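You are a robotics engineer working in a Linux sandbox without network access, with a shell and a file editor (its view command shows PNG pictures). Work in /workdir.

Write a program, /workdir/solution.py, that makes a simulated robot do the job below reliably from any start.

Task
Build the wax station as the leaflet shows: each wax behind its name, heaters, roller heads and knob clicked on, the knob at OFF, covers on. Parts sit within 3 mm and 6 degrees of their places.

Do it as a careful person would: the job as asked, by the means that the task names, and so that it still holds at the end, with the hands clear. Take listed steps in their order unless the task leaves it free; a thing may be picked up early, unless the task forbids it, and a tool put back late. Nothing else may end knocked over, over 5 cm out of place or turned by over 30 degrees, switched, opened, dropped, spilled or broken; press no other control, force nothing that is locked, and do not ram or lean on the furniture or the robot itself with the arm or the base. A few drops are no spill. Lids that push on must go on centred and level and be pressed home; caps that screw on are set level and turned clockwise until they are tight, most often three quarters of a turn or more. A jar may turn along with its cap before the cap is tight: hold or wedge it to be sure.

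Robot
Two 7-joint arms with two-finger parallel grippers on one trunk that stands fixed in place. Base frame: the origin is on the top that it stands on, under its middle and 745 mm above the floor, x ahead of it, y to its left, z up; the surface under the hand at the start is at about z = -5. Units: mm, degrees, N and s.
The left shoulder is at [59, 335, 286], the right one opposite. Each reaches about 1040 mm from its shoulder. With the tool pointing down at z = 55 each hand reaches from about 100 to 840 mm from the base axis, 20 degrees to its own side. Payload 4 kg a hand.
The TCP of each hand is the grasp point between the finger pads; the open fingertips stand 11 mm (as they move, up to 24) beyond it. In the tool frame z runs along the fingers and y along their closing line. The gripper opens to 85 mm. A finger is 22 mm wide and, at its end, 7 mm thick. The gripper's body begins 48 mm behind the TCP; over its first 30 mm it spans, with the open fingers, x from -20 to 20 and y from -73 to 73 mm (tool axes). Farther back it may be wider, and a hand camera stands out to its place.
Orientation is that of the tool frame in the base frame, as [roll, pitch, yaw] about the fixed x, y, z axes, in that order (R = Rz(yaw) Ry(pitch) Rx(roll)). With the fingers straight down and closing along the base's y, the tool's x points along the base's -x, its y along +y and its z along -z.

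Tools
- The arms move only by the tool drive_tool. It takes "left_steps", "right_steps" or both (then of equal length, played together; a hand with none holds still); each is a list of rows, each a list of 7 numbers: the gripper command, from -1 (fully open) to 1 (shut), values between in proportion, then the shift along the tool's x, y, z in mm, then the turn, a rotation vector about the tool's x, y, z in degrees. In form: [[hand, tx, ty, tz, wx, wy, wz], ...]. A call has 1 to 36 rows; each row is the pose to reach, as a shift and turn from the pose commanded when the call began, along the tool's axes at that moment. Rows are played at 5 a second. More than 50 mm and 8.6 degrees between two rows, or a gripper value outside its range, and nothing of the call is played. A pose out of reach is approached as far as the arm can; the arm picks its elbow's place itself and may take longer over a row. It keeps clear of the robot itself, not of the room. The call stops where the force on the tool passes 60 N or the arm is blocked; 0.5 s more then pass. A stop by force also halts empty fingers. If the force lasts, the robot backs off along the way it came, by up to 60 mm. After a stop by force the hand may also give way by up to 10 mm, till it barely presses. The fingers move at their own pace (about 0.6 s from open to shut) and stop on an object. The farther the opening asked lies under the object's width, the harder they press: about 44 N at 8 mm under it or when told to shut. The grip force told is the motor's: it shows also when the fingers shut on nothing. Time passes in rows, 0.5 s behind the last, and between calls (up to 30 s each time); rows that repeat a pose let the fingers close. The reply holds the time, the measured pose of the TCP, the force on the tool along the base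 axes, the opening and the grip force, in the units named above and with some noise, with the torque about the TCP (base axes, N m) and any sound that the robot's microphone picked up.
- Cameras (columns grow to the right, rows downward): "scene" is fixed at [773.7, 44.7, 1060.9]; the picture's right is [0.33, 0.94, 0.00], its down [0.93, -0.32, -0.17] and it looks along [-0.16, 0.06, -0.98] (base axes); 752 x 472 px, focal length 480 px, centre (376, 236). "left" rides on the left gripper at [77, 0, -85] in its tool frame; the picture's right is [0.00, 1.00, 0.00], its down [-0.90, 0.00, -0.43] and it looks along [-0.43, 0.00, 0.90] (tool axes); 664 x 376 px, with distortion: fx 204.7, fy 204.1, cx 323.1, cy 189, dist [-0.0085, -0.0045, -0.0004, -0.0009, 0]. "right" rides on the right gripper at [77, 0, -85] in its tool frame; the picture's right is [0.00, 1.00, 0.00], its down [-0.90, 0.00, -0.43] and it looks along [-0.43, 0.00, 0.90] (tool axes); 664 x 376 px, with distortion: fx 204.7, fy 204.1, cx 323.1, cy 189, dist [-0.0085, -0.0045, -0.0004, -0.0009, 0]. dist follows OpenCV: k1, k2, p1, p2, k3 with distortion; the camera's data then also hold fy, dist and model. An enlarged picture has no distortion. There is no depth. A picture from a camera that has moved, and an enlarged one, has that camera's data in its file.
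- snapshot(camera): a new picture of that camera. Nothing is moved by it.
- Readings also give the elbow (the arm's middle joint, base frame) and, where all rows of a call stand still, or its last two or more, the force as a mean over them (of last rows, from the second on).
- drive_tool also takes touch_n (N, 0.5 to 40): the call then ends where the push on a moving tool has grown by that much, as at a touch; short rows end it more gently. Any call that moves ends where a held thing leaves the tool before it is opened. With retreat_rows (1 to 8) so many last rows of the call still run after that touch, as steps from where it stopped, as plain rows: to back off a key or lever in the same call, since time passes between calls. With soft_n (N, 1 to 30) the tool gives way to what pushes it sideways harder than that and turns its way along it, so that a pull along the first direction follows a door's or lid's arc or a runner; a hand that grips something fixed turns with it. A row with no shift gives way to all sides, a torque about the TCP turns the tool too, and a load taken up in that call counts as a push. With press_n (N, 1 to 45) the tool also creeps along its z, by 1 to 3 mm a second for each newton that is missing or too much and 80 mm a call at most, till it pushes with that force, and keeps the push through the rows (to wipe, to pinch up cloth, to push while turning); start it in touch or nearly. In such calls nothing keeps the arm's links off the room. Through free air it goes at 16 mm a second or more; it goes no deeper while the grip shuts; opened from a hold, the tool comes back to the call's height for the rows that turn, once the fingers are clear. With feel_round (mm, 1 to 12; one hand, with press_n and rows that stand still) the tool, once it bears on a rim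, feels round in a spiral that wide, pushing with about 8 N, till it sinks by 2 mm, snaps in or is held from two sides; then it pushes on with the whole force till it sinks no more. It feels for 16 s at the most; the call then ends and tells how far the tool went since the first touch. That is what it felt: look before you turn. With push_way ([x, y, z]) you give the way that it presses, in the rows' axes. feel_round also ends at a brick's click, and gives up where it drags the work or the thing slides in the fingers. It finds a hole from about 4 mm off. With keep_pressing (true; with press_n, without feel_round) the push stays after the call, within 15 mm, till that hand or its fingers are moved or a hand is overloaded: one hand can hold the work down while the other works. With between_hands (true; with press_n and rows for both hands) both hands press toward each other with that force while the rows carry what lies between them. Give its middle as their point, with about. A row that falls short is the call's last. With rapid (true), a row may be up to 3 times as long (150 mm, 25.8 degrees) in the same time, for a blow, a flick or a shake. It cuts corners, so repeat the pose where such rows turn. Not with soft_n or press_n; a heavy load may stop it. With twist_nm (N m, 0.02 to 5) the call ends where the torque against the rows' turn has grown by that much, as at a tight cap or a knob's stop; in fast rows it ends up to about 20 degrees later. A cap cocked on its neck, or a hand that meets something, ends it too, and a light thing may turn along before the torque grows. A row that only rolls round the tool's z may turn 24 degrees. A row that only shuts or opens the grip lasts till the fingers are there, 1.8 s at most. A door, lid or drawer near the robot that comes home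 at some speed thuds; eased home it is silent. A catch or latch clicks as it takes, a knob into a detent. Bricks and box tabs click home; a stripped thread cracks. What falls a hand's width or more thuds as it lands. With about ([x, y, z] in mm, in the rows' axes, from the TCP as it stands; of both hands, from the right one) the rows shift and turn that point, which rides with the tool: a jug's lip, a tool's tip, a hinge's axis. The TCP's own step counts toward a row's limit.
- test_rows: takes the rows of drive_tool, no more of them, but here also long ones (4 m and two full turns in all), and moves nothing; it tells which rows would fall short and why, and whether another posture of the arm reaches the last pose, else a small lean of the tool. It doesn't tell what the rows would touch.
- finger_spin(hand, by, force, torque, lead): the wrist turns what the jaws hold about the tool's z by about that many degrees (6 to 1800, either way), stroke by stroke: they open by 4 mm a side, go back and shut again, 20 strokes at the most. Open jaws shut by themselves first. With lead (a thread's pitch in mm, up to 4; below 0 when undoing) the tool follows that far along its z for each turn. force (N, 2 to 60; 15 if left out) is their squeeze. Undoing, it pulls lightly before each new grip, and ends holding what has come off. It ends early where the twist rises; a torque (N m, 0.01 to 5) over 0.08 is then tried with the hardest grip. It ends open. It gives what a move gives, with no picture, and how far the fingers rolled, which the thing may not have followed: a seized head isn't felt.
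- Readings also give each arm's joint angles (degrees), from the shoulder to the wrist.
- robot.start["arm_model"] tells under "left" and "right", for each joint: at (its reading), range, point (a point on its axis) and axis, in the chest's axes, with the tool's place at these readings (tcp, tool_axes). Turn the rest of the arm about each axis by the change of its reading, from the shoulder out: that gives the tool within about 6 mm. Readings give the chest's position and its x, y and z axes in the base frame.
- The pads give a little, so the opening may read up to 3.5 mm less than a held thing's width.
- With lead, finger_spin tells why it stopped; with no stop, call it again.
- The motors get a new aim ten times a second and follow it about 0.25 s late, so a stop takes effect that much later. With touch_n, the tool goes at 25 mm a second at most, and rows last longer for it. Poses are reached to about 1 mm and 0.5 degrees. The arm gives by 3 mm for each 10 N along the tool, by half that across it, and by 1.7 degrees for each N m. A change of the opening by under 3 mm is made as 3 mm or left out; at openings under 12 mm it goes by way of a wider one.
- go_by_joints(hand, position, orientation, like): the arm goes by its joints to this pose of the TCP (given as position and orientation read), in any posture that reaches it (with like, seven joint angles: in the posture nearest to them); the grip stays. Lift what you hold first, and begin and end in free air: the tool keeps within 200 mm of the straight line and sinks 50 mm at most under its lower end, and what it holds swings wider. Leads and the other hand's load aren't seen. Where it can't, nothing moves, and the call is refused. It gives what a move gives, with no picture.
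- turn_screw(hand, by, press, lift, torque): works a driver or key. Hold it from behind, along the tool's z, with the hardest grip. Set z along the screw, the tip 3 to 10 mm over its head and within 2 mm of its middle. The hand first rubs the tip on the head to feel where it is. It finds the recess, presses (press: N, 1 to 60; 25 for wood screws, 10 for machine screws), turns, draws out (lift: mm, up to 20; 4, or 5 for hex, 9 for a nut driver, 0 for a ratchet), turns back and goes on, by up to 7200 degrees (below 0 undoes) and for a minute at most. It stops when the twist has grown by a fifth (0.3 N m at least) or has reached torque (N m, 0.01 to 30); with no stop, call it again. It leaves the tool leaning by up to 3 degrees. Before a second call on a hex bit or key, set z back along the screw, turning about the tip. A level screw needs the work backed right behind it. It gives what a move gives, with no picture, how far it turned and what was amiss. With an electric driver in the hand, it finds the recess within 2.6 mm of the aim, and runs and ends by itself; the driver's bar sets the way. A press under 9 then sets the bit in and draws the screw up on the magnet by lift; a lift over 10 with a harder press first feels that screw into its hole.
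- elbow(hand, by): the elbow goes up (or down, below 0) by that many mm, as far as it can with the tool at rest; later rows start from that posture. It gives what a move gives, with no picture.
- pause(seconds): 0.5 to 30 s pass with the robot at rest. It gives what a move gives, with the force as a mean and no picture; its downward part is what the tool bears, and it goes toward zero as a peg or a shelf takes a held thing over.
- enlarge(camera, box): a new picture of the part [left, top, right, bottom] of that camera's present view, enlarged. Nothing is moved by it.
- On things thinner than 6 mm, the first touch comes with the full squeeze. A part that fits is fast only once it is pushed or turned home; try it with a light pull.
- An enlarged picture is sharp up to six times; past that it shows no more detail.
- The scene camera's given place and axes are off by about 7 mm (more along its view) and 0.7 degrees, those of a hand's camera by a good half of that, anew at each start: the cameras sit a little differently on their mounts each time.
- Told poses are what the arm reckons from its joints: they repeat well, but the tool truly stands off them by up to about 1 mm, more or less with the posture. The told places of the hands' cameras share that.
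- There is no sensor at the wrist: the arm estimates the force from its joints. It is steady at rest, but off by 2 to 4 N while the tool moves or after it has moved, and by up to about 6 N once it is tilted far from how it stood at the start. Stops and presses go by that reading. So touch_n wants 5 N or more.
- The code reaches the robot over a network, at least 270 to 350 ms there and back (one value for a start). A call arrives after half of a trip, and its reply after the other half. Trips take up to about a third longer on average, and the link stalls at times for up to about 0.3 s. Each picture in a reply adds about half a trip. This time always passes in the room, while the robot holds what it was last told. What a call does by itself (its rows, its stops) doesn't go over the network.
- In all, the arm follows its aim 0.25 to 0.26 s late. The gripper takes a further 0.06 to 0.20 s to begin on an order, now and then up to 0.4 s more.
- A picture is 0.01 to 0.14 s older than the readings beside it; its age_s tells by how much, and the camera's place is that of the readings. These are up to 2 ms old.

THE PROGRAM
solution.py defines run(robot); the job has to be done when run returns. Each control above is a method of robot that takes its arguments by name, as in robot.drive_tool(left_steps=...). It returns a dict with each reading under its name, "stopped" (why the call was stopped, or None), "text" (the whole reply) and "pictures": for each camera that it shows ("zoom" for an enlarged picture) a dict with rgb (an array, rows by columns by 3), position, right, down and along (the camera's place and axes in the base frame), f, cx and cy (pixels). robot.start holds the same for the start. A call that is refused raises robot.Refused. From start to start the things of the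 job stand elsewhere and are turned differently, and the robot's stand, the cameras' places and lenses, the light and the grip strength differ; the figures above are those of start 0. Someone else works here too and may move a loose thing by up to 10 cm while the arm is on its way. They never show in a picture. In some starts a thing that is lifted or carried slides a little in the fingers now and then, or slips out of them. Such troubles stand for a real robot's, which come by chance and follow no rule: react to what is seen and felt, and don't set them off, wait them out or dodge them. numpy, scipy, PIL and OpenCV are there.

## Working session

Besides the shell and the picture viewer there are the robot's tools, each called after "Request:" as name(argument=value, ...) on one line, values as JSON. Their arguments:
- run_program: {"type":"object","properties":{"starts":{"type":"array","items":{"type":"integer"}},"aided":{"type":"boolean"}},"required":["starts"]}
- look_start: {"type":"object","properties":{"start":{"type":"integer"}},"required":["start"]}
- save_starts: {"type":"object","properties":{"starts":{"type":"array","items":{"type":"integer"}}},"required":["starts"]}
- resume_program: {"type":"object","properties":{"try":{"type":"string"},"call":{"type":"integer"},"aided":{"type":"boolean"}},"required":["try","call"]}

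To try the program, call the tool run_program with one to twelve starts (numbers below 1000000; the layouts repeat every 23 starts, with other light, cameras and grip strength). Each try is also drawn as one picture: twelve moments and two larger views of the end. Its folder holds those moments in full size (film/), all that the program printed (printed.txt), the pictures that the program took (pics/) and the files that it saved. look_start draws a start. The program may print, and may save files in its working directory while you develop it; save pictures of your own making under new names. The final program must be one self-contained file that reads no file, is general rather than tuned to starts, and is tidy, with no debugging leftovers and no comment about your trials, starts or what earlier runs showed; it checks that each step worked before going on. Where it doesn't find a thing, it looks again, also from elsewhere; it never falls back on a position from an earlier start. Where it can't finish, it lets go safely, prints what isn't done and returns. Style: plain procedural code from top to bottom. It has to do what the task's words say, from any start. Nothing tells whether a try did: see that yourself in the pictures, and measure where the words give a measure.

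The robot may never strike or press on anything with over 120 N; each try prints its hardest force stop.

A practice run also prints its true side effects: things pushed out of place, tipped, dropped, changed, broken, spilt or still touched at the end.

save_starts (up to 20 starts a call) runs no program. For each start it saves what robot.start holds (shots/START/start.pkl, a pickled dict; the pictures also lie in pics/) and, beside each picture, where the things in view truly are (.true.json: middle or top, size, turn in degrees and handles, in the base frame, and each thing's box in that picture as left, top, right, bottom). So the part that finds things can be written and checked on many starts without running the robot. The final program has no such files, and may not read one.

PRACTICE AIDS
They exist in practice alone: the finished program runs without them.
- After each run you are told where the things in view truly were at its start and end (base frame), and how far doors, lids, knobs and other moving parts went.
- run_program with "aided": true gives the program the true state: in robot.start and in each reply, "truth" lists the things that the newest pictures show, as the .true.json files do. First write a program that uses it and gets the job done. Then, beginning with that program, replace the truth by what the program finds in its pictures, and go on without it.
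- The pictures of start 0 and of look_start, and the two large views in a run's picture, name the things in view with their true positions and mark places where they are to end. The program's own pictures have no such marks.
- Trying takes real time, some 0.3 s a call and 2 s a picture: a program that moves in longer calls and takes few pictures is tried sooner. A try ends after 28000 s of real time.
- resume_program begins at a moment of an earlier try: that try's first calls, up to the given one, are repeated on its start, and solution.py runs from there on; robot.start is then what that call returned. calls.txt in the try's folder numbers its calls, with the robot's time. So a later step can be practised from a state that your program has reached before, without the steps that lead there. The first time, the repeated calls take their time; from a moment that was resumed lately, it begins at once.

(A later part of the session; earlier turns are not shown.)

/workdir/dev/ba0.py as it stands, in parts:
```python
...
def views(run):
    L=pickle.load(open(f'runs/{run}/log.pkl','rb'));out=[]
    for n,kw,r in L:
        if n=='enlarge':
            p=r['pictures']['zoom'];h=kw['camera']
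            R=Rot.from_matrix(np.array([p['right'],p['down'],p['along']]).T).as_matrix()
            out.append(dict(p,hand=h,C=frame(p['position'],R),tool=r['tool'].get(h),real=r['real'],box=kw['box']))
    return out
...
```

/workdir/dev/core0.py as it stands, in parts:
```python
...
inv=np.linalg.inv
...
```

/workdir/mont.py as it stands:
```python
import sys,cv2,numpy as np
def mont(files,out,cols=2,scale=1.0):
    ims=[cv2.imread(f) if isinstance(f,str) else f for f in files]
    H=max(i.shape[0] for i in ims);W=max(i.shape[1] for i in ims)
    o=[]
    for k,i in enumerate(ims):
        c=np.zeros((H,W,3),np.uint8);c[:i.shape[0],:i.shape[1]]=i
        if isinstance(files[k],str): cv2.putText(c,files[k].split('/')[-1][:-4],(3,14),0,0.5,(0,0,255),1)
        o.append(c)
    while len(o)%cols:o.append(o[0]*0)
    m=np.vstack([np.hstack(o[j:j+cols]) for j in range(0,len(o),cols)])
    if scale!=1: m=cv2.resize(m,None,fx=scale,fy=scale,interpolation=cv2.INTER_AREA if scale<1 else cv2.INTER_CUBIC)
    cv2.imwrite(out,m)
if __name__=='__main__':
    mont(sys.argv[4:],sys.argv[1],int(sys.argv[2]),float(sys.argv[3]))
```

View /workdir/pics/a.png

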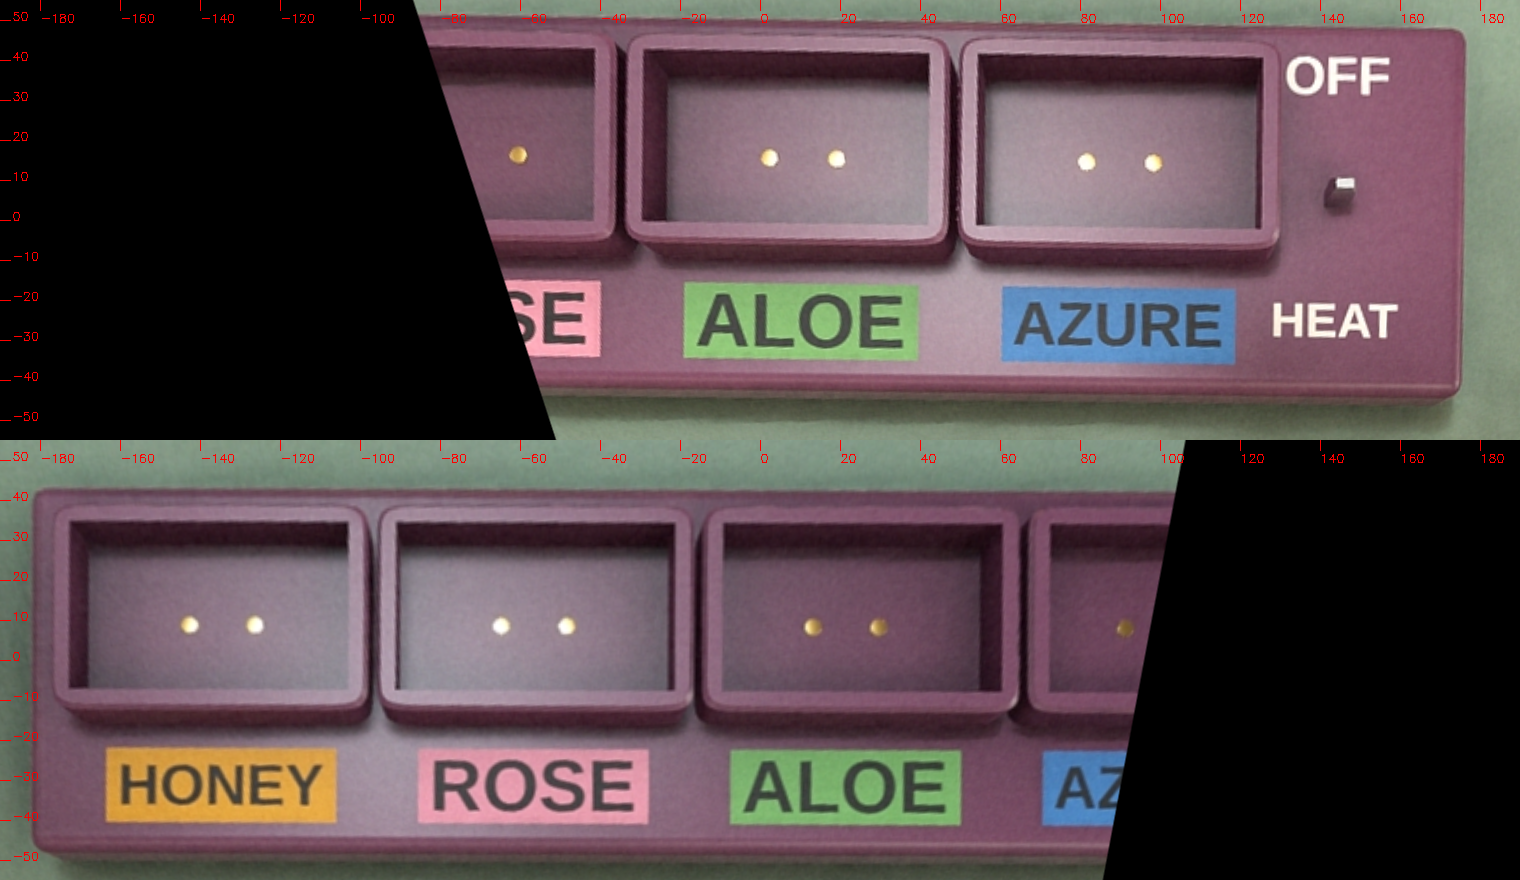

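```bash
cd /workdir; mkdir -p src; cat > src/10_geometry.py <<'E'
# ----------------------------------------------------------------------------------------------
# Geometry. A pose is a 4 x 4 matrix. A box is the pose of its middle with its half sizes in the
# unused last row, so that many boxes fit in one array.
# ----------------------------------------------------------------------------------------------

X, Y, Z = np.eye(3)
NO_BOXES = np.zeros((0, 4, 4))


def shift(x, y=None, z=None):
    pose = np.eye(4)
    pose[:3, 3] = x if y is None else (x, y, z)
    return pose


def turn(vector):
    pose = np.eye(4)
    pose[:3, :3] = cv2.Rodrigues(np.radians(np.asarray(vector, float)))[0]
    return pose


def turn_of(pose):
    return Rotation.from_matrix(pose[:3, :3]).as_rotvec(degrees=True)


def carry(pose, points):
    return np.asarray(points, float) @ pose[:3, :3].T + pose[:3, 3]


def nudged(pose, step):
    """The pose after a shift and a turn along its own axes."""
    return pose @ shift(step[:3]) @ turn(step[3:6])


def step_between(first, second):
    change = inv(first) @ second
    return np.r_[change[:3, 3], turn_of(change)]


def wrapped(angle):
    return (angle + 180) % 360 - 180


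def heading(vector):
    return np.degrees(np.arctan2(vector[1], vector[0]))


def angle_between(first, second):
    return np.degrees(np.arccos(np.clip(first @ second, -1, 1)))


def box(low, high, pose=np.eye(4)):
    result = pose @ shift((np.array(low, float) + high) / 2)
    result[3, :3] = np.abs(np.array(high, float) - low) / 2
    return result[None]


def placed(pose, boxes, grow=0.0):
    result = boxes.copy()
    result[:, :3] = pose[:3, :3] @ boxes[:, :3]
    result[:, :3, 3] += pose[:3, 3]
    result[:, 3, :3] += grow
    return result


def joined(boxes):
    return np.concatenate([NO_BOXES, *boxes])


def gaps(first, second):
    """For each box of the second set, its least gap to the first set (negative: overlap)."""
    apart = second[None, :, :3, 3] - first[:, None, :3, 3]
    result = norm(apart, axis=2) - norm(first[:, 3, :3], axis=1)[:, None] - norm(second[:, 3, :3], axis=1)
    i, j = np.nonzero(result < 30)
    a, b = first[i, :3, :3], second[j, :3, :3]
    own_a, own_b = a.transpose(0, 2, 1), b.transpose(0, 2, 1)
    axes = np.concatenate([own_a, own_b, np.cross(own_a[:, :, None], own_b[:, None]).reshape(-1, 9, 3)], 1)
    length = norm(axes, axis=2)
    gap = (np.abs(axes @ apart[i, j][:, :, None]) - np.abs(axes @ a) @ first[i, 3, :3][:, :, None]
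           - np.abs(axes @ b) @ second[j, 3, :3][:, :, None])[:, :, 0]
    result[i, j] = np.where(length > 0.01, gap / np.maximum(length, 0.01), -np.inf).max(1, initial=-np.inf)
    return result.min(0, initial=np.inf)


def least_gap(first, second):
    return gaps(first, second).min(initial=np.inf)


def behind_boxes(points, eye, boxes):
    """Which of the points the boxes hide from the eye."""
    hidden = np.zeros(len(points), bool)
    for one in boxes:
        start = (eye - one[:3, 3]) @ one[:3, :3]
        way = (points - eye) @ one[:3, :3] + 1e-9
        near, far = (-one[3, :3] - start) / way, (one[3, :3] - start) / way
        enter, leave = np.minimum(near, far).max(1), np.maximum(near, far).min(1)
        hidden |= (enter < leave) & (enter < 1) & (enter > 0)
    return hidden


E
cat > src/20_shapes.py <<'E'
# ----------------------------------------------------------------------------------------------
# Shapes: convex solids and printed marks, turned into points along their edges.
# ----------------------------------------------------------------------------------------------

def ring(length, width, radius, z, x=0.0, y=0.0, steps=3):
    """The corners of a level rectangle with rounded corners."""
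    points = []
    for quarter, (sx, sy) in enumerate(((1, 1), (-1, 1), (-1, -1), (1, -1))):
        for a in (quarter + np.linspace(0, 1, steps + 1 if radius else 1)) * np.pi / 2:
            points.append((x + sx * (length / 2 - radius) + radius * np.cos(a),
                           y + sy * (width / 2 - radius) + radius * np.sin(a), z))
    return np.array(points)


def disc(diameter, z, x=0.0, y=0.0, steps=6):
    return ring(diameter, diameter, diameter / 2, z, x, y, steps)


def on_both_faces(length, height, z, thickness):
    flat = ring(length, height, 0, 0)
    return [(np.c_[flat[:, 0], flat[:, 2] + side * thickness / 2, flat[:, 1] + z], side * Y) for side in (1, -1)]


def make_shape(solids, marks):
    """Solids are sets of corners; marks are outlines with the normal of the face they lie on."""
    edges, hulls = [], []
    for corners in solids:
        corners = np.unique(np.vstack(corners).round(6), axis=0)
        hull = ConvexHull(corners)
        hulls.append(np.unique(hull.equations.round(4), axis=0))
        for face, neighbours in enumerate(hull.neighbors):
            for corner, other in enumerate(neighbours):
                one, two = hull.equations[face, :3], hull.equations[other, :3]
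                if face < other and one @ two < 0.9999:
                    edges.append((*corners[np.delete(hull.simplices[face], corner)], one, two, one @ two < 0.8))
    for outline, normal in marks:
        edges += [(a, b, normal, normal, True) for a, b in zip(outline, np.roll(outline, 1, 0)) if norm(a - b) > 0.01]
    return dict(edges=[np.array(column) for column in zip(*edges)], hulls=hulls, samples={})


def edge_samples(shape, spacing):
    if spacing not in shape["samples"]:
        start, end, one, two, sharp = shape["edges"]
        length = norm(end - start, axis=1)
        count = np.ceil(length / spacing).astype(int)
        i = np.repeat(np.arange(len(count)), count)
        along = np.concatenate([(np.arange(n) + 0.5) / n for n in count])[:, None]
        shape["samples"][spacing] = (start[i] + along * (end - start)[i], ((end - start) / length[:, None])[i],
                                     one[i], two[i], sharp[i], (length / count)[i])
    return shape["samples"][spacing]


def edges_seen(shape, eye, spacing):
    """Points, directions and lengths of the edge pieces that show from the eye (own frame)."""
    points, ways, one, two, sharp, length = edge_samples(shape, spacing)
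    sight = (eye - points) / norm(eye - points, axis=1)[:, None]
    facing = np.sort([(one * sight).sum(1), (two * sight).sum(1)], axis=0)
    outline = (facing[0] <= 0) & (facing[1] > 0)
    keep = np.nonzero(outline | (sharp & (facing[0] > 0) & (facing[1] > 0.2)))[0]
    for hull in shape["hulls"] if len(shape["hulls"]) > 1 else []:
        rate = sight[keep] @ hull[:, :3].T + 1e-9
        reach = -(points[keep] @ hull[:, :3].T + hull[:, 3] + 0.1) / rate
        enter, leave = np.where(rate < 0, reach, 0).max(1, initial=0), np.where(rate > 0, reach, np.inf).min(1)
        keep = keep[enter >= leave]
    return points[keep], ways[keep], length[keep]


E
cat > src/40_fit.py <<'E'
# ----------------------------------------------------------------------------------------------
# Pictures, and fitting a shape's edges to them.
# ----------------------------------------------------------------------------------------------

def told_camera(picture):
    pose = shift(picture["position"])
    axes = np.array([picture["right"], picture["down"], picture["along"]]).T
    pose[:3, :3] = Rotation.from_matrix(axes).as_matrix()
    return pose


def make_view(picture, correction=np.eye(4), blockers=NO_BOXES):
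    """A picture with its camera and its colour gradients. Blockers are the robot's own parts in it."""
    rgb = np.ascontiguousarray(picture["rgb"])
    smooth = cv2.GaussianBlur(rgb.astype(np.float32), (0, 0), 0.8)
    return dict(rgb=rgb, smooth=smooth, told=told_camera(picture), pose=told_camera(picture) @ correction,
                f=picture["f"], centre=np.array([picture["cx"], picture["cy"]]) - 0.5, blockers=blockers,
                gx=cv2.Sobel(smooth, cv2.CV_32F, 1, 0, scale=0.125),
                gy=cv2.Sobel(smooth, cv2.CV_32F, 0, 1, scale=0.125))


def project(view, points):
    local = (points - view["pose"][:3, 3]) @ view["pose"][:3, :3]
    depth = np.maximum(local[..., 2], 1.0)
    return local[..., :2] / depth[..., None] * view["f"] + view["centre"], depth


def on_level(view, pixels, z):
    """Where the rays of these pixels meet the level z."""
    flat = (np.asarray(pixels, float) - view["centre"]) / view["f"]
    rays = flat @ view["pose"][:3, :2].T + view["pose"][:3, 2]
    eye = view["pose"][:3, 3]
    return eye + rays * ((z - eye[2]) / np.minimum(rays[..., 2], -1e-3))[..., None]


def in_picture(view, pixels, border=2):
    rows, columns = view["rgb"].shape[:2]
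    return ((pixels > border) & (pixels < np.array([columns, rows]) - 1 - border)).all(-1)


def sampled(image, pixels):
    """The image's values at a two-dimensional array of pixel places."""
    return cv2.remap(image, pixels.astype(np.float32), None, cv2.INTER_LINEAR)


def outline_in(view, shape, pose, blockers):
    """The visible edge pieces: own points, pixels, pixel normals, pixels per mm, seen lengths."""
    eye = view["pose"][:3, 3]
    spacing = float(2 ** np.clip(np.round(np.log2(5 * norm(pose[:3, 3] - eye) / view["f"])), 0, 2))
    own, ways, length = edges_seen(shape, carry(inv(pose), eye), spacing)
    points = carry(pose, own)
    pixels, depth = project(view, points)
    along = project(view, carry(pose, own + ways))[0] - pixels
    seen, scale = norm(along, axis=1) + 1e-9, view["f"] / depth
    keep = in_picture(view, pixels) & (seen > 0.15 * scale)
    keep[keep] = ~behind_boxes(points[keep], eye, joined([blockers, view["blockers"]]))
    normals = along[:, ::-1] * (1, -1) / seen[:, None]
    return own[keep], pixels[keep], normals[keep], scale[keep], (length * np.minimum(seen / scale, 1))[keep]


def match_edges(view, shape, pose, reach, blockers):
    """Looks up to reach mm to both sides of each edge piece for the picture's edge."""
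    own, pixels, normals, scale, length = outline_in(view, shape, pose, blockers)
    if len(own) < 4:
        return None
    window = np.maximum(reach * scale, 2.0)
    offsets = np.arange(-np.ceil(min(window.max(), 60)) - 1, np.ceil(min(window.max(), 60)) + 1.5)
    places = pixels[:, None] + normals[:, None] * offsets[:, None]
    gx, gy = sampled(view["gx"], places), sampled(view["gy"], places)
    nx, ny = normals[:, 0, None, None], normals[:, 1, None, None]
    across, along = norm(gx * nx + gy * ny, axis=2), norm(gy * nx - gx * ny, axis=2)
    middle, before, after = across[:, 1:-1], across[:, :-2], across[:, 2:]
    strength = np.maximum(middle - 2 * along[:, 1:-1] - 0.7, 0) * (middle >= before) * (middle > after)
    merit = strength / (strength + 8) * np.exp(-(offsets[1:-1] / window[:, None]) ** 2)
    best = np.arange(len(own)), merit.argmax(1)
    bend = np.minimum(before[best] + after[best] - 2 * middle[best], -1e-6)
    found = offsets[1:-1][best[1]] + np.clip((before[best] - after[best]) / (2 * bend), -0.5, 0.5)
    return dict(own=own, normals=normals, goal=pixels + normals * found[:, None], scale=scale, length=length,
                sure=strength[best] / (strength[best] + 3))


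def edge_misses(view, match, pose):
    """How far, in mm, each matched edge lies from where the pose puts it."""
    return ((match["goal"] - project(view, carry(pose, match["own"]))[0]) * match["normals"]).sum(1) / match["scale"]


def fit(views, shape, guess, spread, reach, blockers=NO_BOXES, axes=None, slack=0.4, start=None):
    """Moves the shape till its edges lie on those in the views.

    Spread tells how far the guess may be off, along and about the given axes (mm, degrees);
    slack is how far each camera may be off. Gives the pose and the share of edges found.
    """
    pose = guess if start is None else start
    own_axes = np.kron(np.eye(2), (np.eye(3) if axes is None else axes[:3, :3].T) @ guess[:3, :3])
    prior = own_axes.T @ np.diag(1 / np.square(np.array(spread, float))) @ own_axes
    drift = np.zeros((len(views), 3))
    matches = []
    for window in np.r_[np.geomspace(reach, 0.5, max(2, int(np.log(reach / 0.5) / 0.4) + 1)), 0.5]:
        matches = [match_edges(v, shape, shift(d) @ pose, window, blockers) for v, d in zip(views, drift)]
        for width in (0.6, 0.4, 0.3):
            matrix = block_diag(prior, np.eye(drift.size) / slack ** 2)
            pull = -matrix @ np.r_[step_between(guess, pose), drift.ravel()]
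            for k, (view, match) in enumerate(zip(views, matches)):
                if match is None:
                    continue
                here = shift(drift[k]) @ pose
                miss = edge_misses(view, match, here)
                flat = (match["goal"] - view["centre"]) / view["f"]
                push = np.c_[match["normals"], -(match["normals"] * flat).sum(1)] @ view["pose"][:3, :3].T
                slope = np.zeros((len(miss), len(pull)))
                slope[:, :3] = push @ pose[:3, :3]
                slope[:, 3:6] = np.radians(np.cross(match["own"], slope[:, :3]))
                slope[:, 6 + 3 * k:9 + 3 * k] = push
                tolerance = width * np.maximum(window, 2 / match["scale"])
                weight = (match["sure"] * match["length"] / 10 / (0.01 + (0.4 / match["scale"]) ** 2)
                          / (1 + (miss / tolerance) ** 2) ** 2)
                matrix += slope.T @ (slope * weight[:, None])
                pull += slope.T @ (miss * weight)
            step = np.linalg.solve(matrix, pull)
            pose, drift = nudged(pose, step), drift + step[6:].reshape(-1, 3)
    found = total = 0.0
    for view, match, d in zip(views, matches, drift):
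        if match is not None:
            close = np.abs(edge_misses(view, match, shift(d) @ pose)) < np.maximum(0.4, 1.0 / match["scale"])
            found += (match["length"] * close * np.minimum(2 * match["sure"], 1)).sum()
            total += match["length"].sum()
    return pose, found / max(total, 40)


E
cat > src/00_head.py <<'E'
"""Builds the roll-on wax station in the leaflet's order: knob, heaters, waxes, roller heads, covers."""

import itertools

import cv2
import numpy as np
from numpy.linalg import inv, norm
from scipy.linalg import block_diag
from scipy.optimize import least_squares
from scipy.spatial import ConvexHull
from scipy.spatial.transform import Rotation


E
cat > dev/util.py <<'E'
import pickle,glob,sys,json,time,os
import numpy as np
np.set_printoptions(precision=2,suppress=True,linewidth=170)
sys.path.insert(0,'/workdir')
from mont import mont
for _f in sorted(glob.glob('/workdir/src/*.py')): exec(compile(open(_f).read(),_f,'exec'))
CAM0=shift(77,0,-85)@turn([0,-25.5,0])@turn([0,0,90])
def oldviews(run):
    L=pickle.load(open(glob.glob(f'/workdir/runs/{run}*/log.pkl')[0],'rb'));out=[]
    for n,kw,r in L:
        if n=='enlarge':
            v=make_view(r['pictures']['zoom']);h=kw['camera']
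            v.update(hand=h,tool=r['tool'].get(h),tools=r['tool'],width=r['width'].get(h),widths=r['width'],truth=r.get('truth'));out.append(v)
    return out
def draw(v,items,blockers=None,up=1):
    im=cv2.resize(v['rgb'][...,::-1],None,fx=up,fy=up,interpolation=cv2.INTER_CUBIC).copy()
    for sh,T in items:
        o=outline_in(v,sh,T,NO_BOXES if blockers is None else blockers)
        for p in o[1]:
            q=((p+.5)*up-.5).round().astype(int); im[q[1],q[0]]=(255,255,0)
            if up>1: cv2.circle(im,tuple(map(int,q)),1,(255,255,0),-1)
    return im
def drawboxes(im,v,boxes,col=(0,255,255)):
    for b in boxes:
        C=np.array(list(itertools.product((-1,1),repeat=3)))
        P=(C*b[3,:3])@b[:3,:3].T+b[:3,3];uv,d=project(v,P)
        for i in range(8):
            for j in range(i):
                if np.abs(C[i]-C[j]).sum()==2 and d[i]>5 and d[j]>5: cv2.line(im,tuple(map(int,uv[i])),tuple(map(int,uv[j])),col,1,cv2.LINE_AA)
    return im
def shapefit(build,par,free,obs,reaches,spread=(3,3,3,2,2,2),blk=None,quiet=False):
    """obs: list of [views, pose]; refines par[free] and poses"""
    from scipy.spatial import cKDTree
    for reach in reaches:
        sh=build(par);shs=[build({**par,k:par[k]+.02}) for k in free]
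        Hs=np.eye(len(free))*1;gs=np.zeros(len(free));qs=[]
        for n,o in enumerate(obs):
            B=NO_BOXES if blk is None else blk[n]
            if len(o)<3:o.append(o[1])
            o[1],q=fit(o[0],sh,o[2],spread,reach,B,slack=.01 if len(o[0])==1 else .3,start=o[1]);qs.append(q)
            nv=len(o[0]);N=len(free)+6+3*nv
            H=np.diag(np.r_[np.zeros(len(free)),1/np.square(spread),np.full(3*nv,1/.3**2)]);g=np.zeros(N)
            Rw=np.kron(np.eye(2),o[2][:3,:3]);a=len(free)
            H[a:a+6,a:a+6]=Rw.T@H[a:a+6,a:a+6]@Rw;g[a:a+6]=-H[a:a+6,a:a+6]@step_between(o[2],o[1])
            for k,v in enumerate(o[0]):
                m=match_edges(v,sh,o[1],reach,B)
                if m is None: continue
                miss=edge_misses(v,m,o[1]);flat=(m['goal']-v['centre'])/v['f']
                push=np.c_[m['normals'],-(m['normals']*flat).sum(1)]@v['pose'][:3,:3].T;po=push@o[1][:3,:3]
                J=np.zeros((len(miss),N))
                for i,s in enumerate(shs):
                    A,Bb=s['edges'][:2];D=Bb-A
                    t=np.clip(((m['own'][:,None]-A)*D).sum(2)/(D*D).sum(1),0,1);E=A+t[...,None]*D-m['own'][:,None]
                    e=E[np.arange(len(miss)),(E*E).sum(2).argmin(1)];e[norm(e,axis=1)>.1]=0
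                    J[:,i]=(e*po).sum(1)/.02
                J[:,a:a+3]=po;J[:,a+3:a+6]=np.radians(np.cross(m['own'],po));J[:,a+6+3*k:a+9+3*k]=push
                w=m['sure']*m['length']/10/(.01+(.4/m['scale'])**2)/(1+(miss/(.6*np.maximum(reach,2/m['scale'])))**2)**2
                H+=J.T@(J*w[:,None]);g+=J.T@(miss*w)
            K=H[:a,a:]@inv(H[a:,a:]);Hs+=H[:a,:a]-K@H[a:,:a];gs+=g[:a]-K@g[a:]
        d=np.linalg.solve(Hs,gs);sd=np.sqrt(np.diag(inv(Hs)))
        for k,x in zip(free,d):par[k]+=x
    print('q',np.round(qs,2));print({k:(round(float(par[k]),2),round(float(s),2)) for k,s in zip(free,sd)})
    return par
E
cat > dev/m_base.py <<'E'
exec(open('dev/util.py').read())
A=oldviews('005');B=oldviews('006')
V=A[:10]+B[10:19]
# frame: z=0 on the plate's top, x=0 mid between pockets, y=0 on pocket centre line
def build(p):
    L,W,x,y=p['L'],p['W'],p['x'],p['y']
    solids=[[ring(L-2,W-2,3,0,x,y),ring(L,W,4,-p['c'],x,y),ring(L,W,4,-p['H'],x,y)],
      [ring(p['sl'],p['sw'],0,0,p['sx'],p['sy']),ring(p['sl'],p['sw'],0,p['sh']-2,p['sx'],p['sy']),ring(p['tl'],p['tw'],0,p['sh'],p['sx'],p['sy'])]]
    marks=[]
    for k in range(4):
        c=(k-1.5)*76
        solids.append([ring(p['ol'],p['ow'],p['or'],z,c) for z in (0,p['rh'])])
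        marks+=[(ring(p['il'],p['iw'],0,p['rh'],c),Z),(ring(p['ll'],p['lw'],0,.2,c+p['lx'],p['ly']),Z)]+[(disc(p['pd'],p['pz'],c+s*p['px'],p['py'],2),Z) for s in(1,-1)]
    return make_shape(solids,marks)
if __name__=='__main__':
    p={'L':348,'W':88,'x':14,'y':-10,'c':1.5,'H':15,'sl':6,'sw':4.5,'sx':166,'sy':-8,'sh':10,'tl':4,'tw':2.4,'ol':73,'ow':47,'or':5,'rh':12,'il':65.5,'iw':39.5,'ll':56,'lw':18,'lx':0,'ly':-38,'pd':4,'pz':1,'px':8,'py':0}
    sh=build(p);B0=shift(502,-62,17)@turn([0,0,86]);obs=[]
    for v in V:
        best=max((fit([v],sh,shift(dx,dy,0)@B0,(8,8,4,.5,.5,1),5,slack=.01) for dx in(-5,0,5) for dy in(-5,0,5)),key=lambda r:r[1])
        obs.append([[v],best[0]]);print(round(best[1],2),step_between(B0,best[0]))
    p=shapefit(build,p,list(p),obs,[3,2,2,1.5,1,1,.7,.6])
    for o in obs: print(step_between(B0,o[1]))
    pickle.dump((p,[o[1] for o in obs]),open('dev/base.pkl','wb'))
    mont([draw(V[i],[(build(p),obs[i][1])]) for i in (2,6,8,14)],'pics/a.png',2,1.3)
E
time python3 dev/m_base.py
```

```text
0.48 [-3.38 -4.45  2.28  0.77  1.84 -1.63]
0.65 [-2.04 -3.6   6.87 -0.46 -0.25 -0.58]
0.44 [ 0.13 -5.59 -0.65 -0.13 -0.05 -0.75]
0.52 [-1.52  0.26  9.2   0.93  0.52 -0.3 ]
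0.4 [ 4.74 -4.21 -5.44  1.32 -1.03 -0.44]
0.44 [-2.44  4.62  1.13 -0.59 -0.73 -0.41]
0.58 [-6.01  5.97 -0.25  2.67  0.28 -0.6 ]
0.45 [ 0.81 -3.26 11.17  0.03  0.52 -0.33]
0.44 [-4.97 -0.25  1.37  2.15 -0.26 -0.69]
0.46 [ 7.58 -4.21 10.61  0.08 -0.15 -0.55]
0.68 [-4.01  0.53  3.74 -1.57  0.5  -0.3 ]
0.67 [-0.29 -0.17  5.04 -0.33 -0.2  -0.32]
0.75 [-2.13 -1.58  3.45 -3.11  0.41 -0.18]
0.56 [-5.14  0.13 -3.92  2.08  1.24  0.4 ]
0.66 [-3.57 -6.15  4.54  0.58  0.24 -0.04]
0.65 [-6.05 -4.74  4.94 -2.99 -0.68 -0.28]
0.72 [-10.25  -3.69   5.5   -0.16   0.36   0.07]
0.59 [-3.29 -0.2  -0.51  1.12  2.19  1.14]
0.54 [-6.56 -0.25  1.7  -2.15 -1.96  0.47]
q [0.51 0.82 0.49 0.66 0.43 0.63 0.54 0.54 0.5  0.61 0.9  0.71 0.83 0.54 0.7  0.76 0.78 0.57 0.67]
{'L': (350.73, 0.16), 'W': (88.03, 0.03), 'x': (14.72, 0.08), 'y': (-10.16, 0.02), 'c': (3.15, 0.1), 'H': (16.54, 0.08), 'sl': (5.76, 0.37), 'sw': (3.18, 0.31), 'sx': (165.95, 0.16), 'sy': (-7.87, 0.11), 'sh': (10.46, 0.34), 'tl': (4.26, 0.38), 'tw': (2.16, 0.28), 'ol': (73.5, 0.04), 'ow': (46.58, 0.03), 'or': (3.74, 0.12), 'rh': (11.75, 0.04), 'il': (65.06, 0.03), 'iw': (39.3, 0.03), 'll': (56.11, 0.06), 'lw': (18.11, 0.03), 'lx': (0.03, 0.03), 'ly': (-38.71, 0.02), 'pd': (4.0, 1.0), 'pz': (1.0, 1.0), 'px': (8.0, 1.0), 'py': (0.0, 1.0)}
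[-3.26 -3.86  3.32  2.31  1.34 -1.95]
[-1.95 -3.5   7.31 -0.51 -0.15 -0.61]
[ 0.17 -5.16 -0.03  0.18 -0.5  -0.36]
[-2.16  0.6  12.08  2.13  1.01 -0.45]
[ 6.7  -3.6  -6.97  4.39 -0.97 -0.6 ]
[-2.71  6.71 -0.25  4.17 -2.32 -1.28]
[-6.98  6.28 -0.68  3.75  0.51 -0.5 ]
[-0.8  -2.09 10.77 -0.3   0.41 -0.5 ]
[-4.76  0.14  1.52  3.91 -0.56 -0.83]
[ 8.22 -4.04 11.39  0.41 -0.15 -0.48]
[-4.15  0.76  3.28 -1.38  0.61 -0.28]
[ 0.48  0.26  6.3   1.21 -0.28 -0.24]
[-2.19 -1.48  3.91 -2.94  0.17 -0.24]
[-6.13  0.45 -4.21  3.71  0.31 -0.  ]
[-3.49 -5.25  4.24  0.14  0.06 -0.18]
[-6.38 -4.61  5.26 -2.35 -0.   -0.18]
[-10.86  -3.59   6.5    0.66   0.46  -0.05]
[-3.15 -0.29  0.02  1.03  1.85  0.9 ]
[-5.64 -1.21 -0.71 -2.61 -0.83  0.07]
real	2m17.015s
user	2m31.122s
sys	0m1.647s
```

View /workdir/pics/a.png

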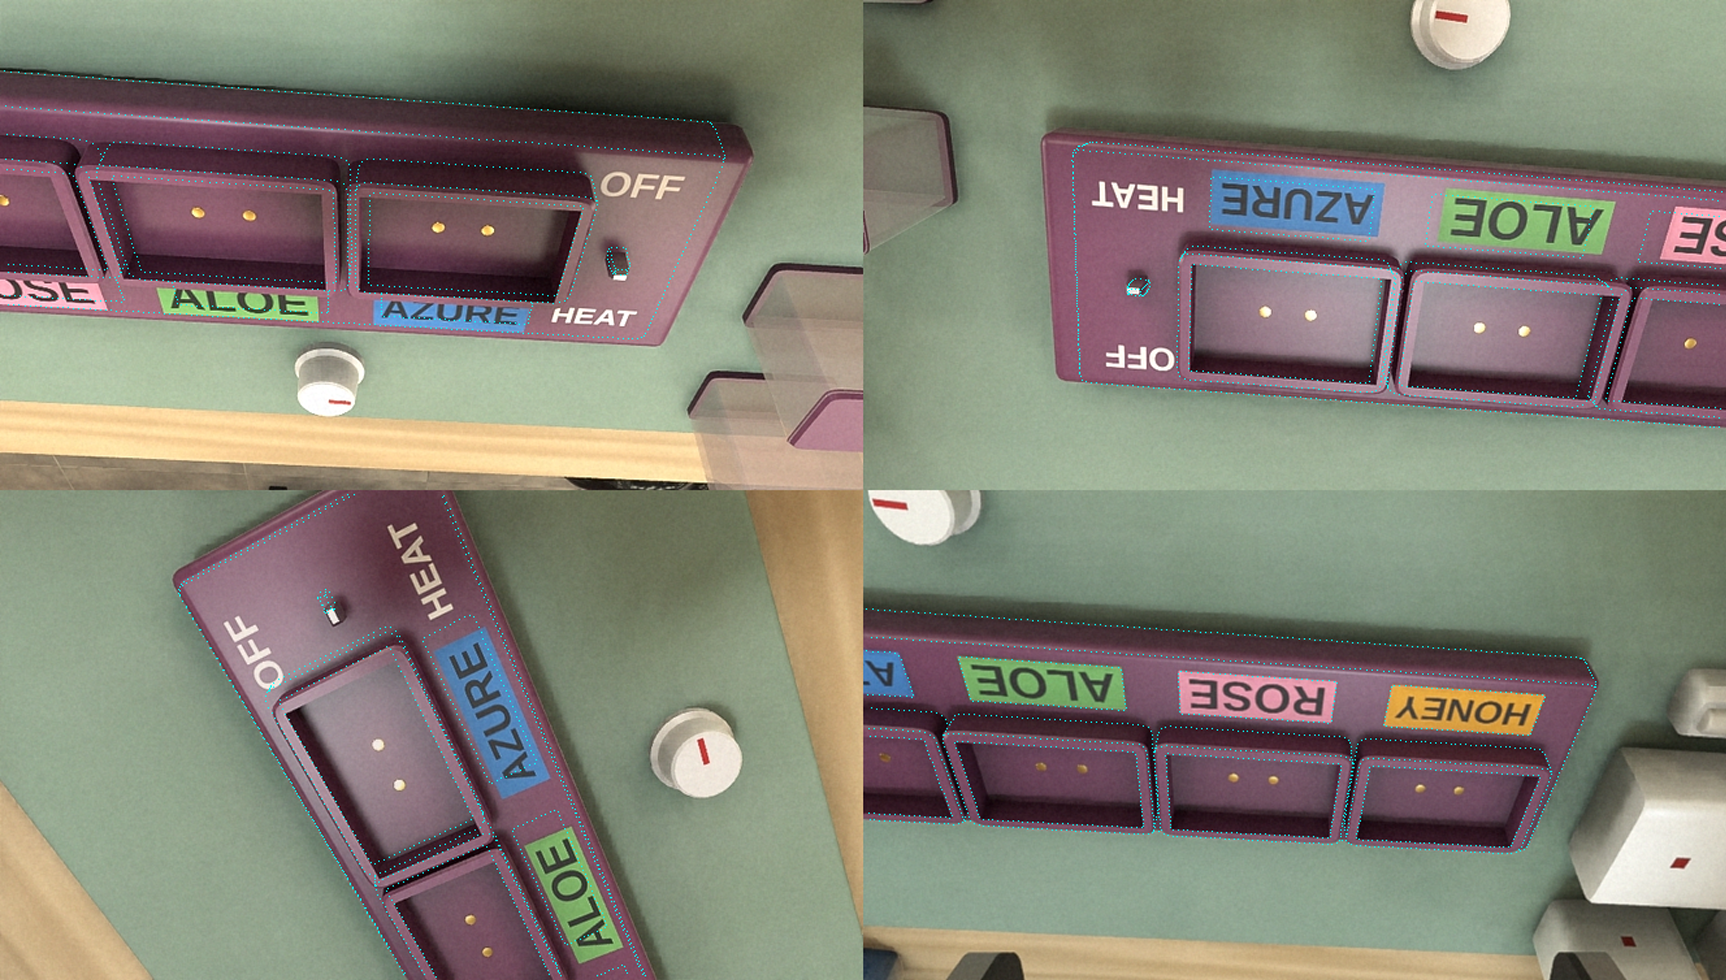

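```bash
cd /workdir; sed -i 's/        keep = keep\[enter >= leave\]/        keep = keep[(enter >= leave) | (enter == 0)]/' src/20_shapes.py
python3 - <<'E'
s=open('dev/util.py').read()
s=s.replace("""                    A,Bb=s['edges'][:2];D=Bb-A
                    t=np.clip(((m['own'][:,None]-A)*D).sum(2)/(D*D).sum(1),0,1);E=A+t[...,None]*D-m['own'][:,None]
                    e=E[np.arange(len(miss)),(E*E).sum(2).argmin(1)];e[norm(e,axis=1)>.1]=0
""","""                    P,D=edge_samples(s,.5)[:2]
                    if 'tree' not in s: s['tree']=cKDTree(P)
                    j=s['tree'].query(m['own'])[1];e=P[j]-m['own'];e-=D[j]*(e*D[j]).sum(1)[:,None];e[norm(e,axis=1)>.1]=0
""")
open('dev/util.py','w').write("import os\nos.environ['OPENBLAS_NUM_THREADS']='1'\n"+s)
s=open('dev/m_base.py').read()
s=s.replace("'L':348,'W':88,'x':14","'L':360,'W':88,'x':20").replace("'H':15","'H':16").replace("'ly':-38,","'ly':-38.7,")
s=s.replace("    return make_shape(solids,marks)","    if p.get('lite'): return make_shape(solids[:1],[m for i,m in enumerate(marks) if i%4])\n    return make_shape(solids,marks)")
s=s.replace("sh=build(p);B0=shift(502,-62,17)","sh=build({**p,'lite':1});B0=shift(503,-65,20)").replace("(8,8,4,.5,.5,1),5,","(8,8,8,.3,.3,1),6,")
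open('dev/m_base.py','w').write(s)
E
time python3 dev/m_base.py | tail -21
```

```text
q [0.71 0.74 0.57 0.76 0.77 0.61 0.55 0.65 0.72 0.77 0.83 0.75 0.77 0.8  0.69 0.78 0.81 0.77 0.79]
{'L': (361.47, 0.1), 'W': (88.37, 0.03), 'x': (19.54, 0.05), 'y': (-10.1, 0.02), 'c': (2.48, 0.07), 'H': (16.76, 0.08), 'sl': (6.16, 0.29), 'sw': (3.32, 0.26), 'sx': (165.95, 0.12), 'sy': (-8.08, 0.09), 'sh': (9.68, 0.24), 'tl': (4.35, 0.31), 'tw': (2.22, 0.23), 'ol': (73.11, 0.03), 'ow': (46.41, 0.03), 'or': (2.56, 0.11), 'rh': (11.66, 0.03), 'il': (65.05, 0.03), 'iw': (39.01, 0.03), 'll': (56.1, 0.04), 'lw': (18.12, 0.02), 'lx': (-0.06, 0.03), 'ly': (-38.92, 0.02), 'pd': (4.04, 1.0), 'pz': (-0.08, 1.0), 'px': (7.99, 1.0), 'py': (0.05, 1.0)}
[ 0.55 -1.09  5.54 -0.03 -0.29 -0.63]
[-3.13 -2.55  3.25 -0.53 -0.4  -0.54]
[-3.41 -0.01  4.49  0.73 -0.78  0.02]
[-5.44  2.03  5.85  0.88 -0.85 -0.57]
[-3.3   2.49  7.88  0.88  1.01 -0.06]
[-1.07  4.63  2.77 -2.61 -0.7  -0.49]
[-4.95  5.19  1.08  1.85  1.52  0.02]
[-5.1   0.25  6.95  0.27  0.47 -0.41]
[-5.7  -0.94  6.34  0.45  0.24 -0.6 ]
[-1.6  -2.6   6.9  -0.21 -0.07 -0.54]
[-1.05  2.44  1.97 -0.33  0.02 -0.16]
[ 1.91  1.61  1.57  0.38 -0.06 -0.27]
[ 0.91  0.12  2.94  1.11  0.02 -0.24]
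[-0.48 -2.94  2.33  0.22 -0.07 -0.23]
[-0.47 -3.76  1.14  0.09 -0.07 -0.28]
[-3.47 -3.02  3.17  0.57 -0.03 -0.18]
[-6.12 -2.23  1.8   0.4   0.02 -0.19]
[ 1.   -1.96  1.79 -0.08 -0.04 -0.28]
[-4.18  1.77  1.78 -0.56  0.2  -0.28]
real	0m14.227s
user	0m13.585s
sys	0m0.633s
```

```bash
cd /workdir; cat >> src/40_fit.py <<'E'
def edge_distances(view):
    """For twelve edge directions, each pixel's distance to such an edge, in quarter pixels."""
    if "distances" not in view:
        gx, gy = view["gx"], view["gy"]
        edge = cv2.Canny((gx * 16).astype(np.int16), (gy * 16).astype(np.int16), 30, 55, L2gradient=True) > 0
        double = np.degrees(np.arctan2(2 * (gx * gy).sum(2), (gx * gx - gy * gy).sum(2)))
        maps = [cv2.distanceTransform(np.uint8(~(edge & (np.abs(wrapped(double - 30 * k)) < 32))), cv2.DIST_L2, 3)
                for k in range(12)]
        view["distances"] = np.uint8(np.minimum(maps, 63) * 4)
    return view["distances"]


def edge_scores(views, shape, pose, moves, blur, blockers=NO_BOXES):
    """For each move of the pose, the share of the shape's edges within about blur mm of a seen edge."""
    found, total = np.zeros(len(moves)), 0.0
    for view in views:
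        own, _, normals, scale, length = outline_in(view, shape, pose, blockers)
        every = slice(None, None, len(own) // 150 + 1)
        own, normals, scale, length = own[every], normals[every], scale[every], length[every] * every.step
        distances = edge_distances(view)
        direction = np.round(np.degrees(np.arctan2(normals[:, 1], normals[:, 0])) / 15).astype(int) % 12
        pixels = np.round(project(view, carry(pose, own) + moves[:, None])[0]).astype(int)
        pixels = np.clip(pixels, 0, np.array(distances.shape[:0:-1]) - 1)
        distance = distances[direction, pixels[..., 1], pixels[..., 0]] / (4 * np.maximum(blur * scale, 1.5))
        found += (1 / (1 + distance * distance)) @ length
        total += length.sum()
    return found / max(total, 40)


def grid(reach, step):
    return np.array(list(itertools.product(*[np.arange(-(r // s), r // s + 1) * s for r, s in zip(reach, step)])), float)


E
python3 - <<'E'
s=open('dev/m_base.py').read()
a=s.index("        best=max(");b=s.index("        obs.append")
s=s[:a]+"""        G=grid((12,12,9),(1,1,1.5));sc=edge_scores([v],build(p),B0,G,1);T=shift(G[sc.argmax()])@B0
        best=fit([v],build(p),T,(3,3,3,.5,.5,.5),1.5,slack=.01)
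"""+s[b:]
s=s.replace("turn([0,0,86])","turn([0,0,85.7])").replace("[3,2,2,1.5,1,1,.7,.6]","[1.5,1,1,.7,.6,.6]").replace("'ly':-38.7","'ly':-39").replace("'il':65.5,'iw':39.5","'il':65,'iw':39").replace("for z in (0,p['rh'])","for z in (-.0,p['rh'])").replace("'L':360","'L':362").replace("'x':20","'x':19")
open('dev/m_base.py','w').write(s)
E
time python3 dev/m_base.py | tail -21
```

```text
q [0.77 0.7  0.69 0.84 0.75 0.77 0.8  0.67 0.73 0.83 0.87 0.81 0.81 0.82 0.68 0.73 0.83 0.78 0.73]
{'L': (361.27, 0.12), 'W': (89.07, 0.03), 'x': (19.33, 0.06), 'y': (-9.82, 0.02), 'c': (2.81, 0.09), 'H': (15.59, 0.08), 'sl': (5.88, 0.21), 'sw': (3.68, 0.2), 'sx': (165.93, 0.09), 'sy': (-7.95, 0.07), 'sh': (10.09, 0.17), 'tl': (4.17, 0.27), 'tw': (2.16, 0.18), 'ol': (72.74, 0.03), 'ow': (46.4, 0.03), 'or': (2.32, 0.1), 'rh': (12.1, 0.03), 'il': (65.04, 0.03), 'iw': (39.09, 0.02), 'll': (56.11, 0.04), 'lw': (18.14, 0.02), 'lx': (-0.02, 0.02), 'ly': (-38.87, 0.02), 'pd': (4.07, 0.06), 'pz': (0.31, 0.07), 'px': (7.99, 0.04), 'py': (0.11, 0.04)}
[ 0.51 -1.09  5.19 -0.26 -0.3  -0.31]
[ 0.12 -2.94  1.94 -1.44  0.12 -0.39]
[ 0.51  0.73  4.69  0.29 -0.3  -0.24]
[ 1.42  1.76  4.69 -0.24 -0.25 -0.33]
[-2.75  2.91  5.53  0.06 -0.13 -0.1 ]
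[-1.17  4.9   4.87  0.56  0.03 -0.26]
[-5.4   2.78  5.43 -0.39  0.24 -0.33]
[-5.13  0.26  6.48 -0.07  0.41 -0.16]
[-5.93 -1.02  5.52 -0.21  0.32 -0.29]
[-2.14 -2.75  6.08 -0.88  0.09 -0.23]
[-0.98  2.51  2.27 -0.46 -0.12  0.15]
[ 1.46  1.5   0.55 -0.31  0.05  0.03]
[0.8  0.09 2.02 0.4  0.08 0.07]
[-0.44 -3.01  1.8  -0.31 -0.07  0.07]
[-0.48 -3.86  0.81 -0.25 -0.08  0.01]
[-3.29 -3.05  2.3  -0.05 -0.18  0.1 ]
[-5.92 -2.36  1.13 -0.28  0.01  0.11]
[ 1.   -2.07  1.42 -0.52 -0.02  0.02]
[-4.23  1.78  1.59 -0.75  0.11  0.04]
real	0m12.581s
user	0m11.743s
sys	0m0.872s
```

```bash
cd /workdir; python3 - <<'E'
s=open('src/20_shapes.py').read()
s=s.replace('''def make_shape(solids, marks):
    """Solids are sets of corners; marks are outlines with the normal of the face they lie on."""
    edges, hulls = [], []
    for corners in solids:
        corners = np.unique(np.vstack(corners).round(6), axis=0)
        hull = ConvexHull(corners)
        hulls.append(np.unique(hull.equations.round(4), axis=0))
''','''def make_shape(solids, marks=(), screens=()):
    """Solids are stacks of rings; marks are outlines with their face's normal; screens only hide."""
    edges = []
    hulls = [np.unique(ConvexHull(np.vstack(s)).equations.round(4), axis=0) for s in (*solids, *screens)]
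    for corners in solids:
        corners = np.unique(np.vstack(corners).round(6), axis=0)
        hull = ConvexHull(corners)
''')
open('src/20_shapes.py','w').write(s)
E
cat > dev/m_base.py <<'E'
exec(open('dev/util.py').read())
A=oldviews('005');B=oldviews('006')
V=A[:10]+B[10:19]+[A[10],A[11],A[14]]
def build(p):
    L,W,x,y,c=p['L'],p['W'],p['x'],p['y'],p['c']
    solids=[[ring(L-2*c*(1-np.sin(a)),W-2*c*(1-np.sin(a)),4-c*(1-np.sin(a)),-c*(1-np.cos(a)),x,y) for a in np.radians([15,45,75,90])]+[ring(L,W,4,-p['H']+p['cb'],x,y),ring(L-2*p['cb'],W-2*p['cb'],3,-p['H'],x,y)]]
    marks=[(ring(p['tl'],p['tw'],0,p['sh'],p['sx'],p['sy']),Z)];scr=[]
    for k in range(4):
        c=(k-1.5)*76
        scr.append([ring(74,48,0,z,c) for z in (0,p['rh'])])
        marks+=[(ring(p['il'],p['iw'],0,p['rh'],c),Z),(ring(p['ll'],p['lw'],0,.2,c+p['lx'],p['ly']),Z)]+[(disc(p['pd'],p['pz'],c+s*p['px'],p['py'],3),Z) for s in(1,-1)]
    return make_shape(solids,marks,scr)
if __name__=='__main__':
    p={'L':362,'W':89,'x':19,'y':-10,'c':2.5,'H':16,'cb':1,'sx':166,'sy':-8,'sh':10,'tl':4,'tw':2.4,'rh':12,'il':65,'iw':39,'ll':56,'lw':18,'lx':0,'ly':-39,'pd':4,'pz':.5,'px':8,'py':0}
    B0=shift(503,-65,22)@turn([0,0,85.7]);obs=[]
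    for v in V:
        G=grid((12,12,9),(1,1,1.5));sc=edge_scores([v],build(p),B0,G,1);T=shift(G[sc.argmax()])@B0
        best=fit([v],build(p),T,(3,3,3,.3,.3,.5),1.5,slack=.01)
        obs.append([[v],best[0],T])
    p=shapefit(build,p,list(p),obs,[1.5,1,1,.7,.6,.6],spread=(3,3,3,.4,.4,1))
    for o in obs: print(step_between(B0,o[1]))
    pickle.dump((p,[o[1] for o in obs]),open('dev/base.pkl','wb'))
    mont([draw(V[i],[(build(p),obs[i][1])],up=1.5) for i in (2,14,19,21)],'pics/a.png',2,1)
E
time python3 dev/m_base.py | tail -24
```

```text
q [0.96 0.84 0.83 0.92 0.97 0.94 0.93 0.87 0.95 0.99 1.   0.98 1.   1.   0.96 1.   0.97 0.99 0.86 0.91 0.83 1.  ]
{'L': (360.81, 0.15), 'W': (89.65, 0.05), 'x': (18.53, 0.06), 'y': (-10.06, 0.03), 'c': (4.27, 0.11), 'H': (16.09, 0.71), 'cb': (0.91, 0.71), 'sx': (166.02, 0.14), 'sy': (-7.96, 0.08), 'sh': (9.77, 0.19), 'tl': (4.16, 0.26), 'tw': (2.15, 0.15), 'rh': (11.78, 0.04), 'il': (65.03, 0.03), 'iw': (39.01, 0.02), 'll': (56.1, 0.04), 'lw': (18.1, 0.02), 'lx': (0.0, 0.03), 'ly': (-38.94, 0.02), 'pd': (3.92, 1.0), 'pz': (0.03, 1.0), 'px': (7.99, 1.0), 'py': (0.02, 1.0)}
[ 0.49 -1.21  3.42 -0.43 -0.21 -0.36]
[ 0.68 -2.64  0.8  -0.97  0.17 -0.47]
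[ 0.47  0.48  2.84 -0.29 -0.3  -0.25]
[ 1.5   1.82  2.49  0.15 -0.3  -0.3 ]
[-2.73  2.99  3.92  0.37 -0.04 -0.12]
[-1.26  4.87  3.44  0.49 -0.06 -0.3 ]
[-5.44  3.01  3.73  0.62  0.22 -0.34]
[-5.11  0.28  4.83  0.29  0.38 -0.18]
[-5.76 -1.03  3.9  -0.13  0.14 -0.33]
[-2.83 -2.73  4.02 -0.36  0.28 -0.19]
[-1.08  2.52 -0.06 -0.05  0.16  0.1 ]
[ 1.12  1.59 -1.54  0.05  0.14  0.04]
[0.82 0.04 0.59 0.22 0.04 0.05]
[-0.45 -2.78  0.08  0.54 -0.07  0.07]
[-0.5  -3.85 -0.8   0.15 -0.05  0.02]
[-3.38 -3.12  0.79 -0.05 -0.07  0.09]
[-5.74 -2.34 -0.7  -0.03 -0.09  0.07]
[ 0.95 -1.85 -0.27  0.39  0.04  0.04]
[-4.22  1.83 -0.18 -0.41  0.09  0.04]
[-7.82  0.45 -1.87 -0.   -0.22 -0.18]
[-6.3   1.89 -5.96  0.03 -0.2  -0.39]
[-0.55  3.45  2.71  0.4  -0.2  -0.25]
real	0m10.113s
user	0m9.344s
sys	0m0.815s
```

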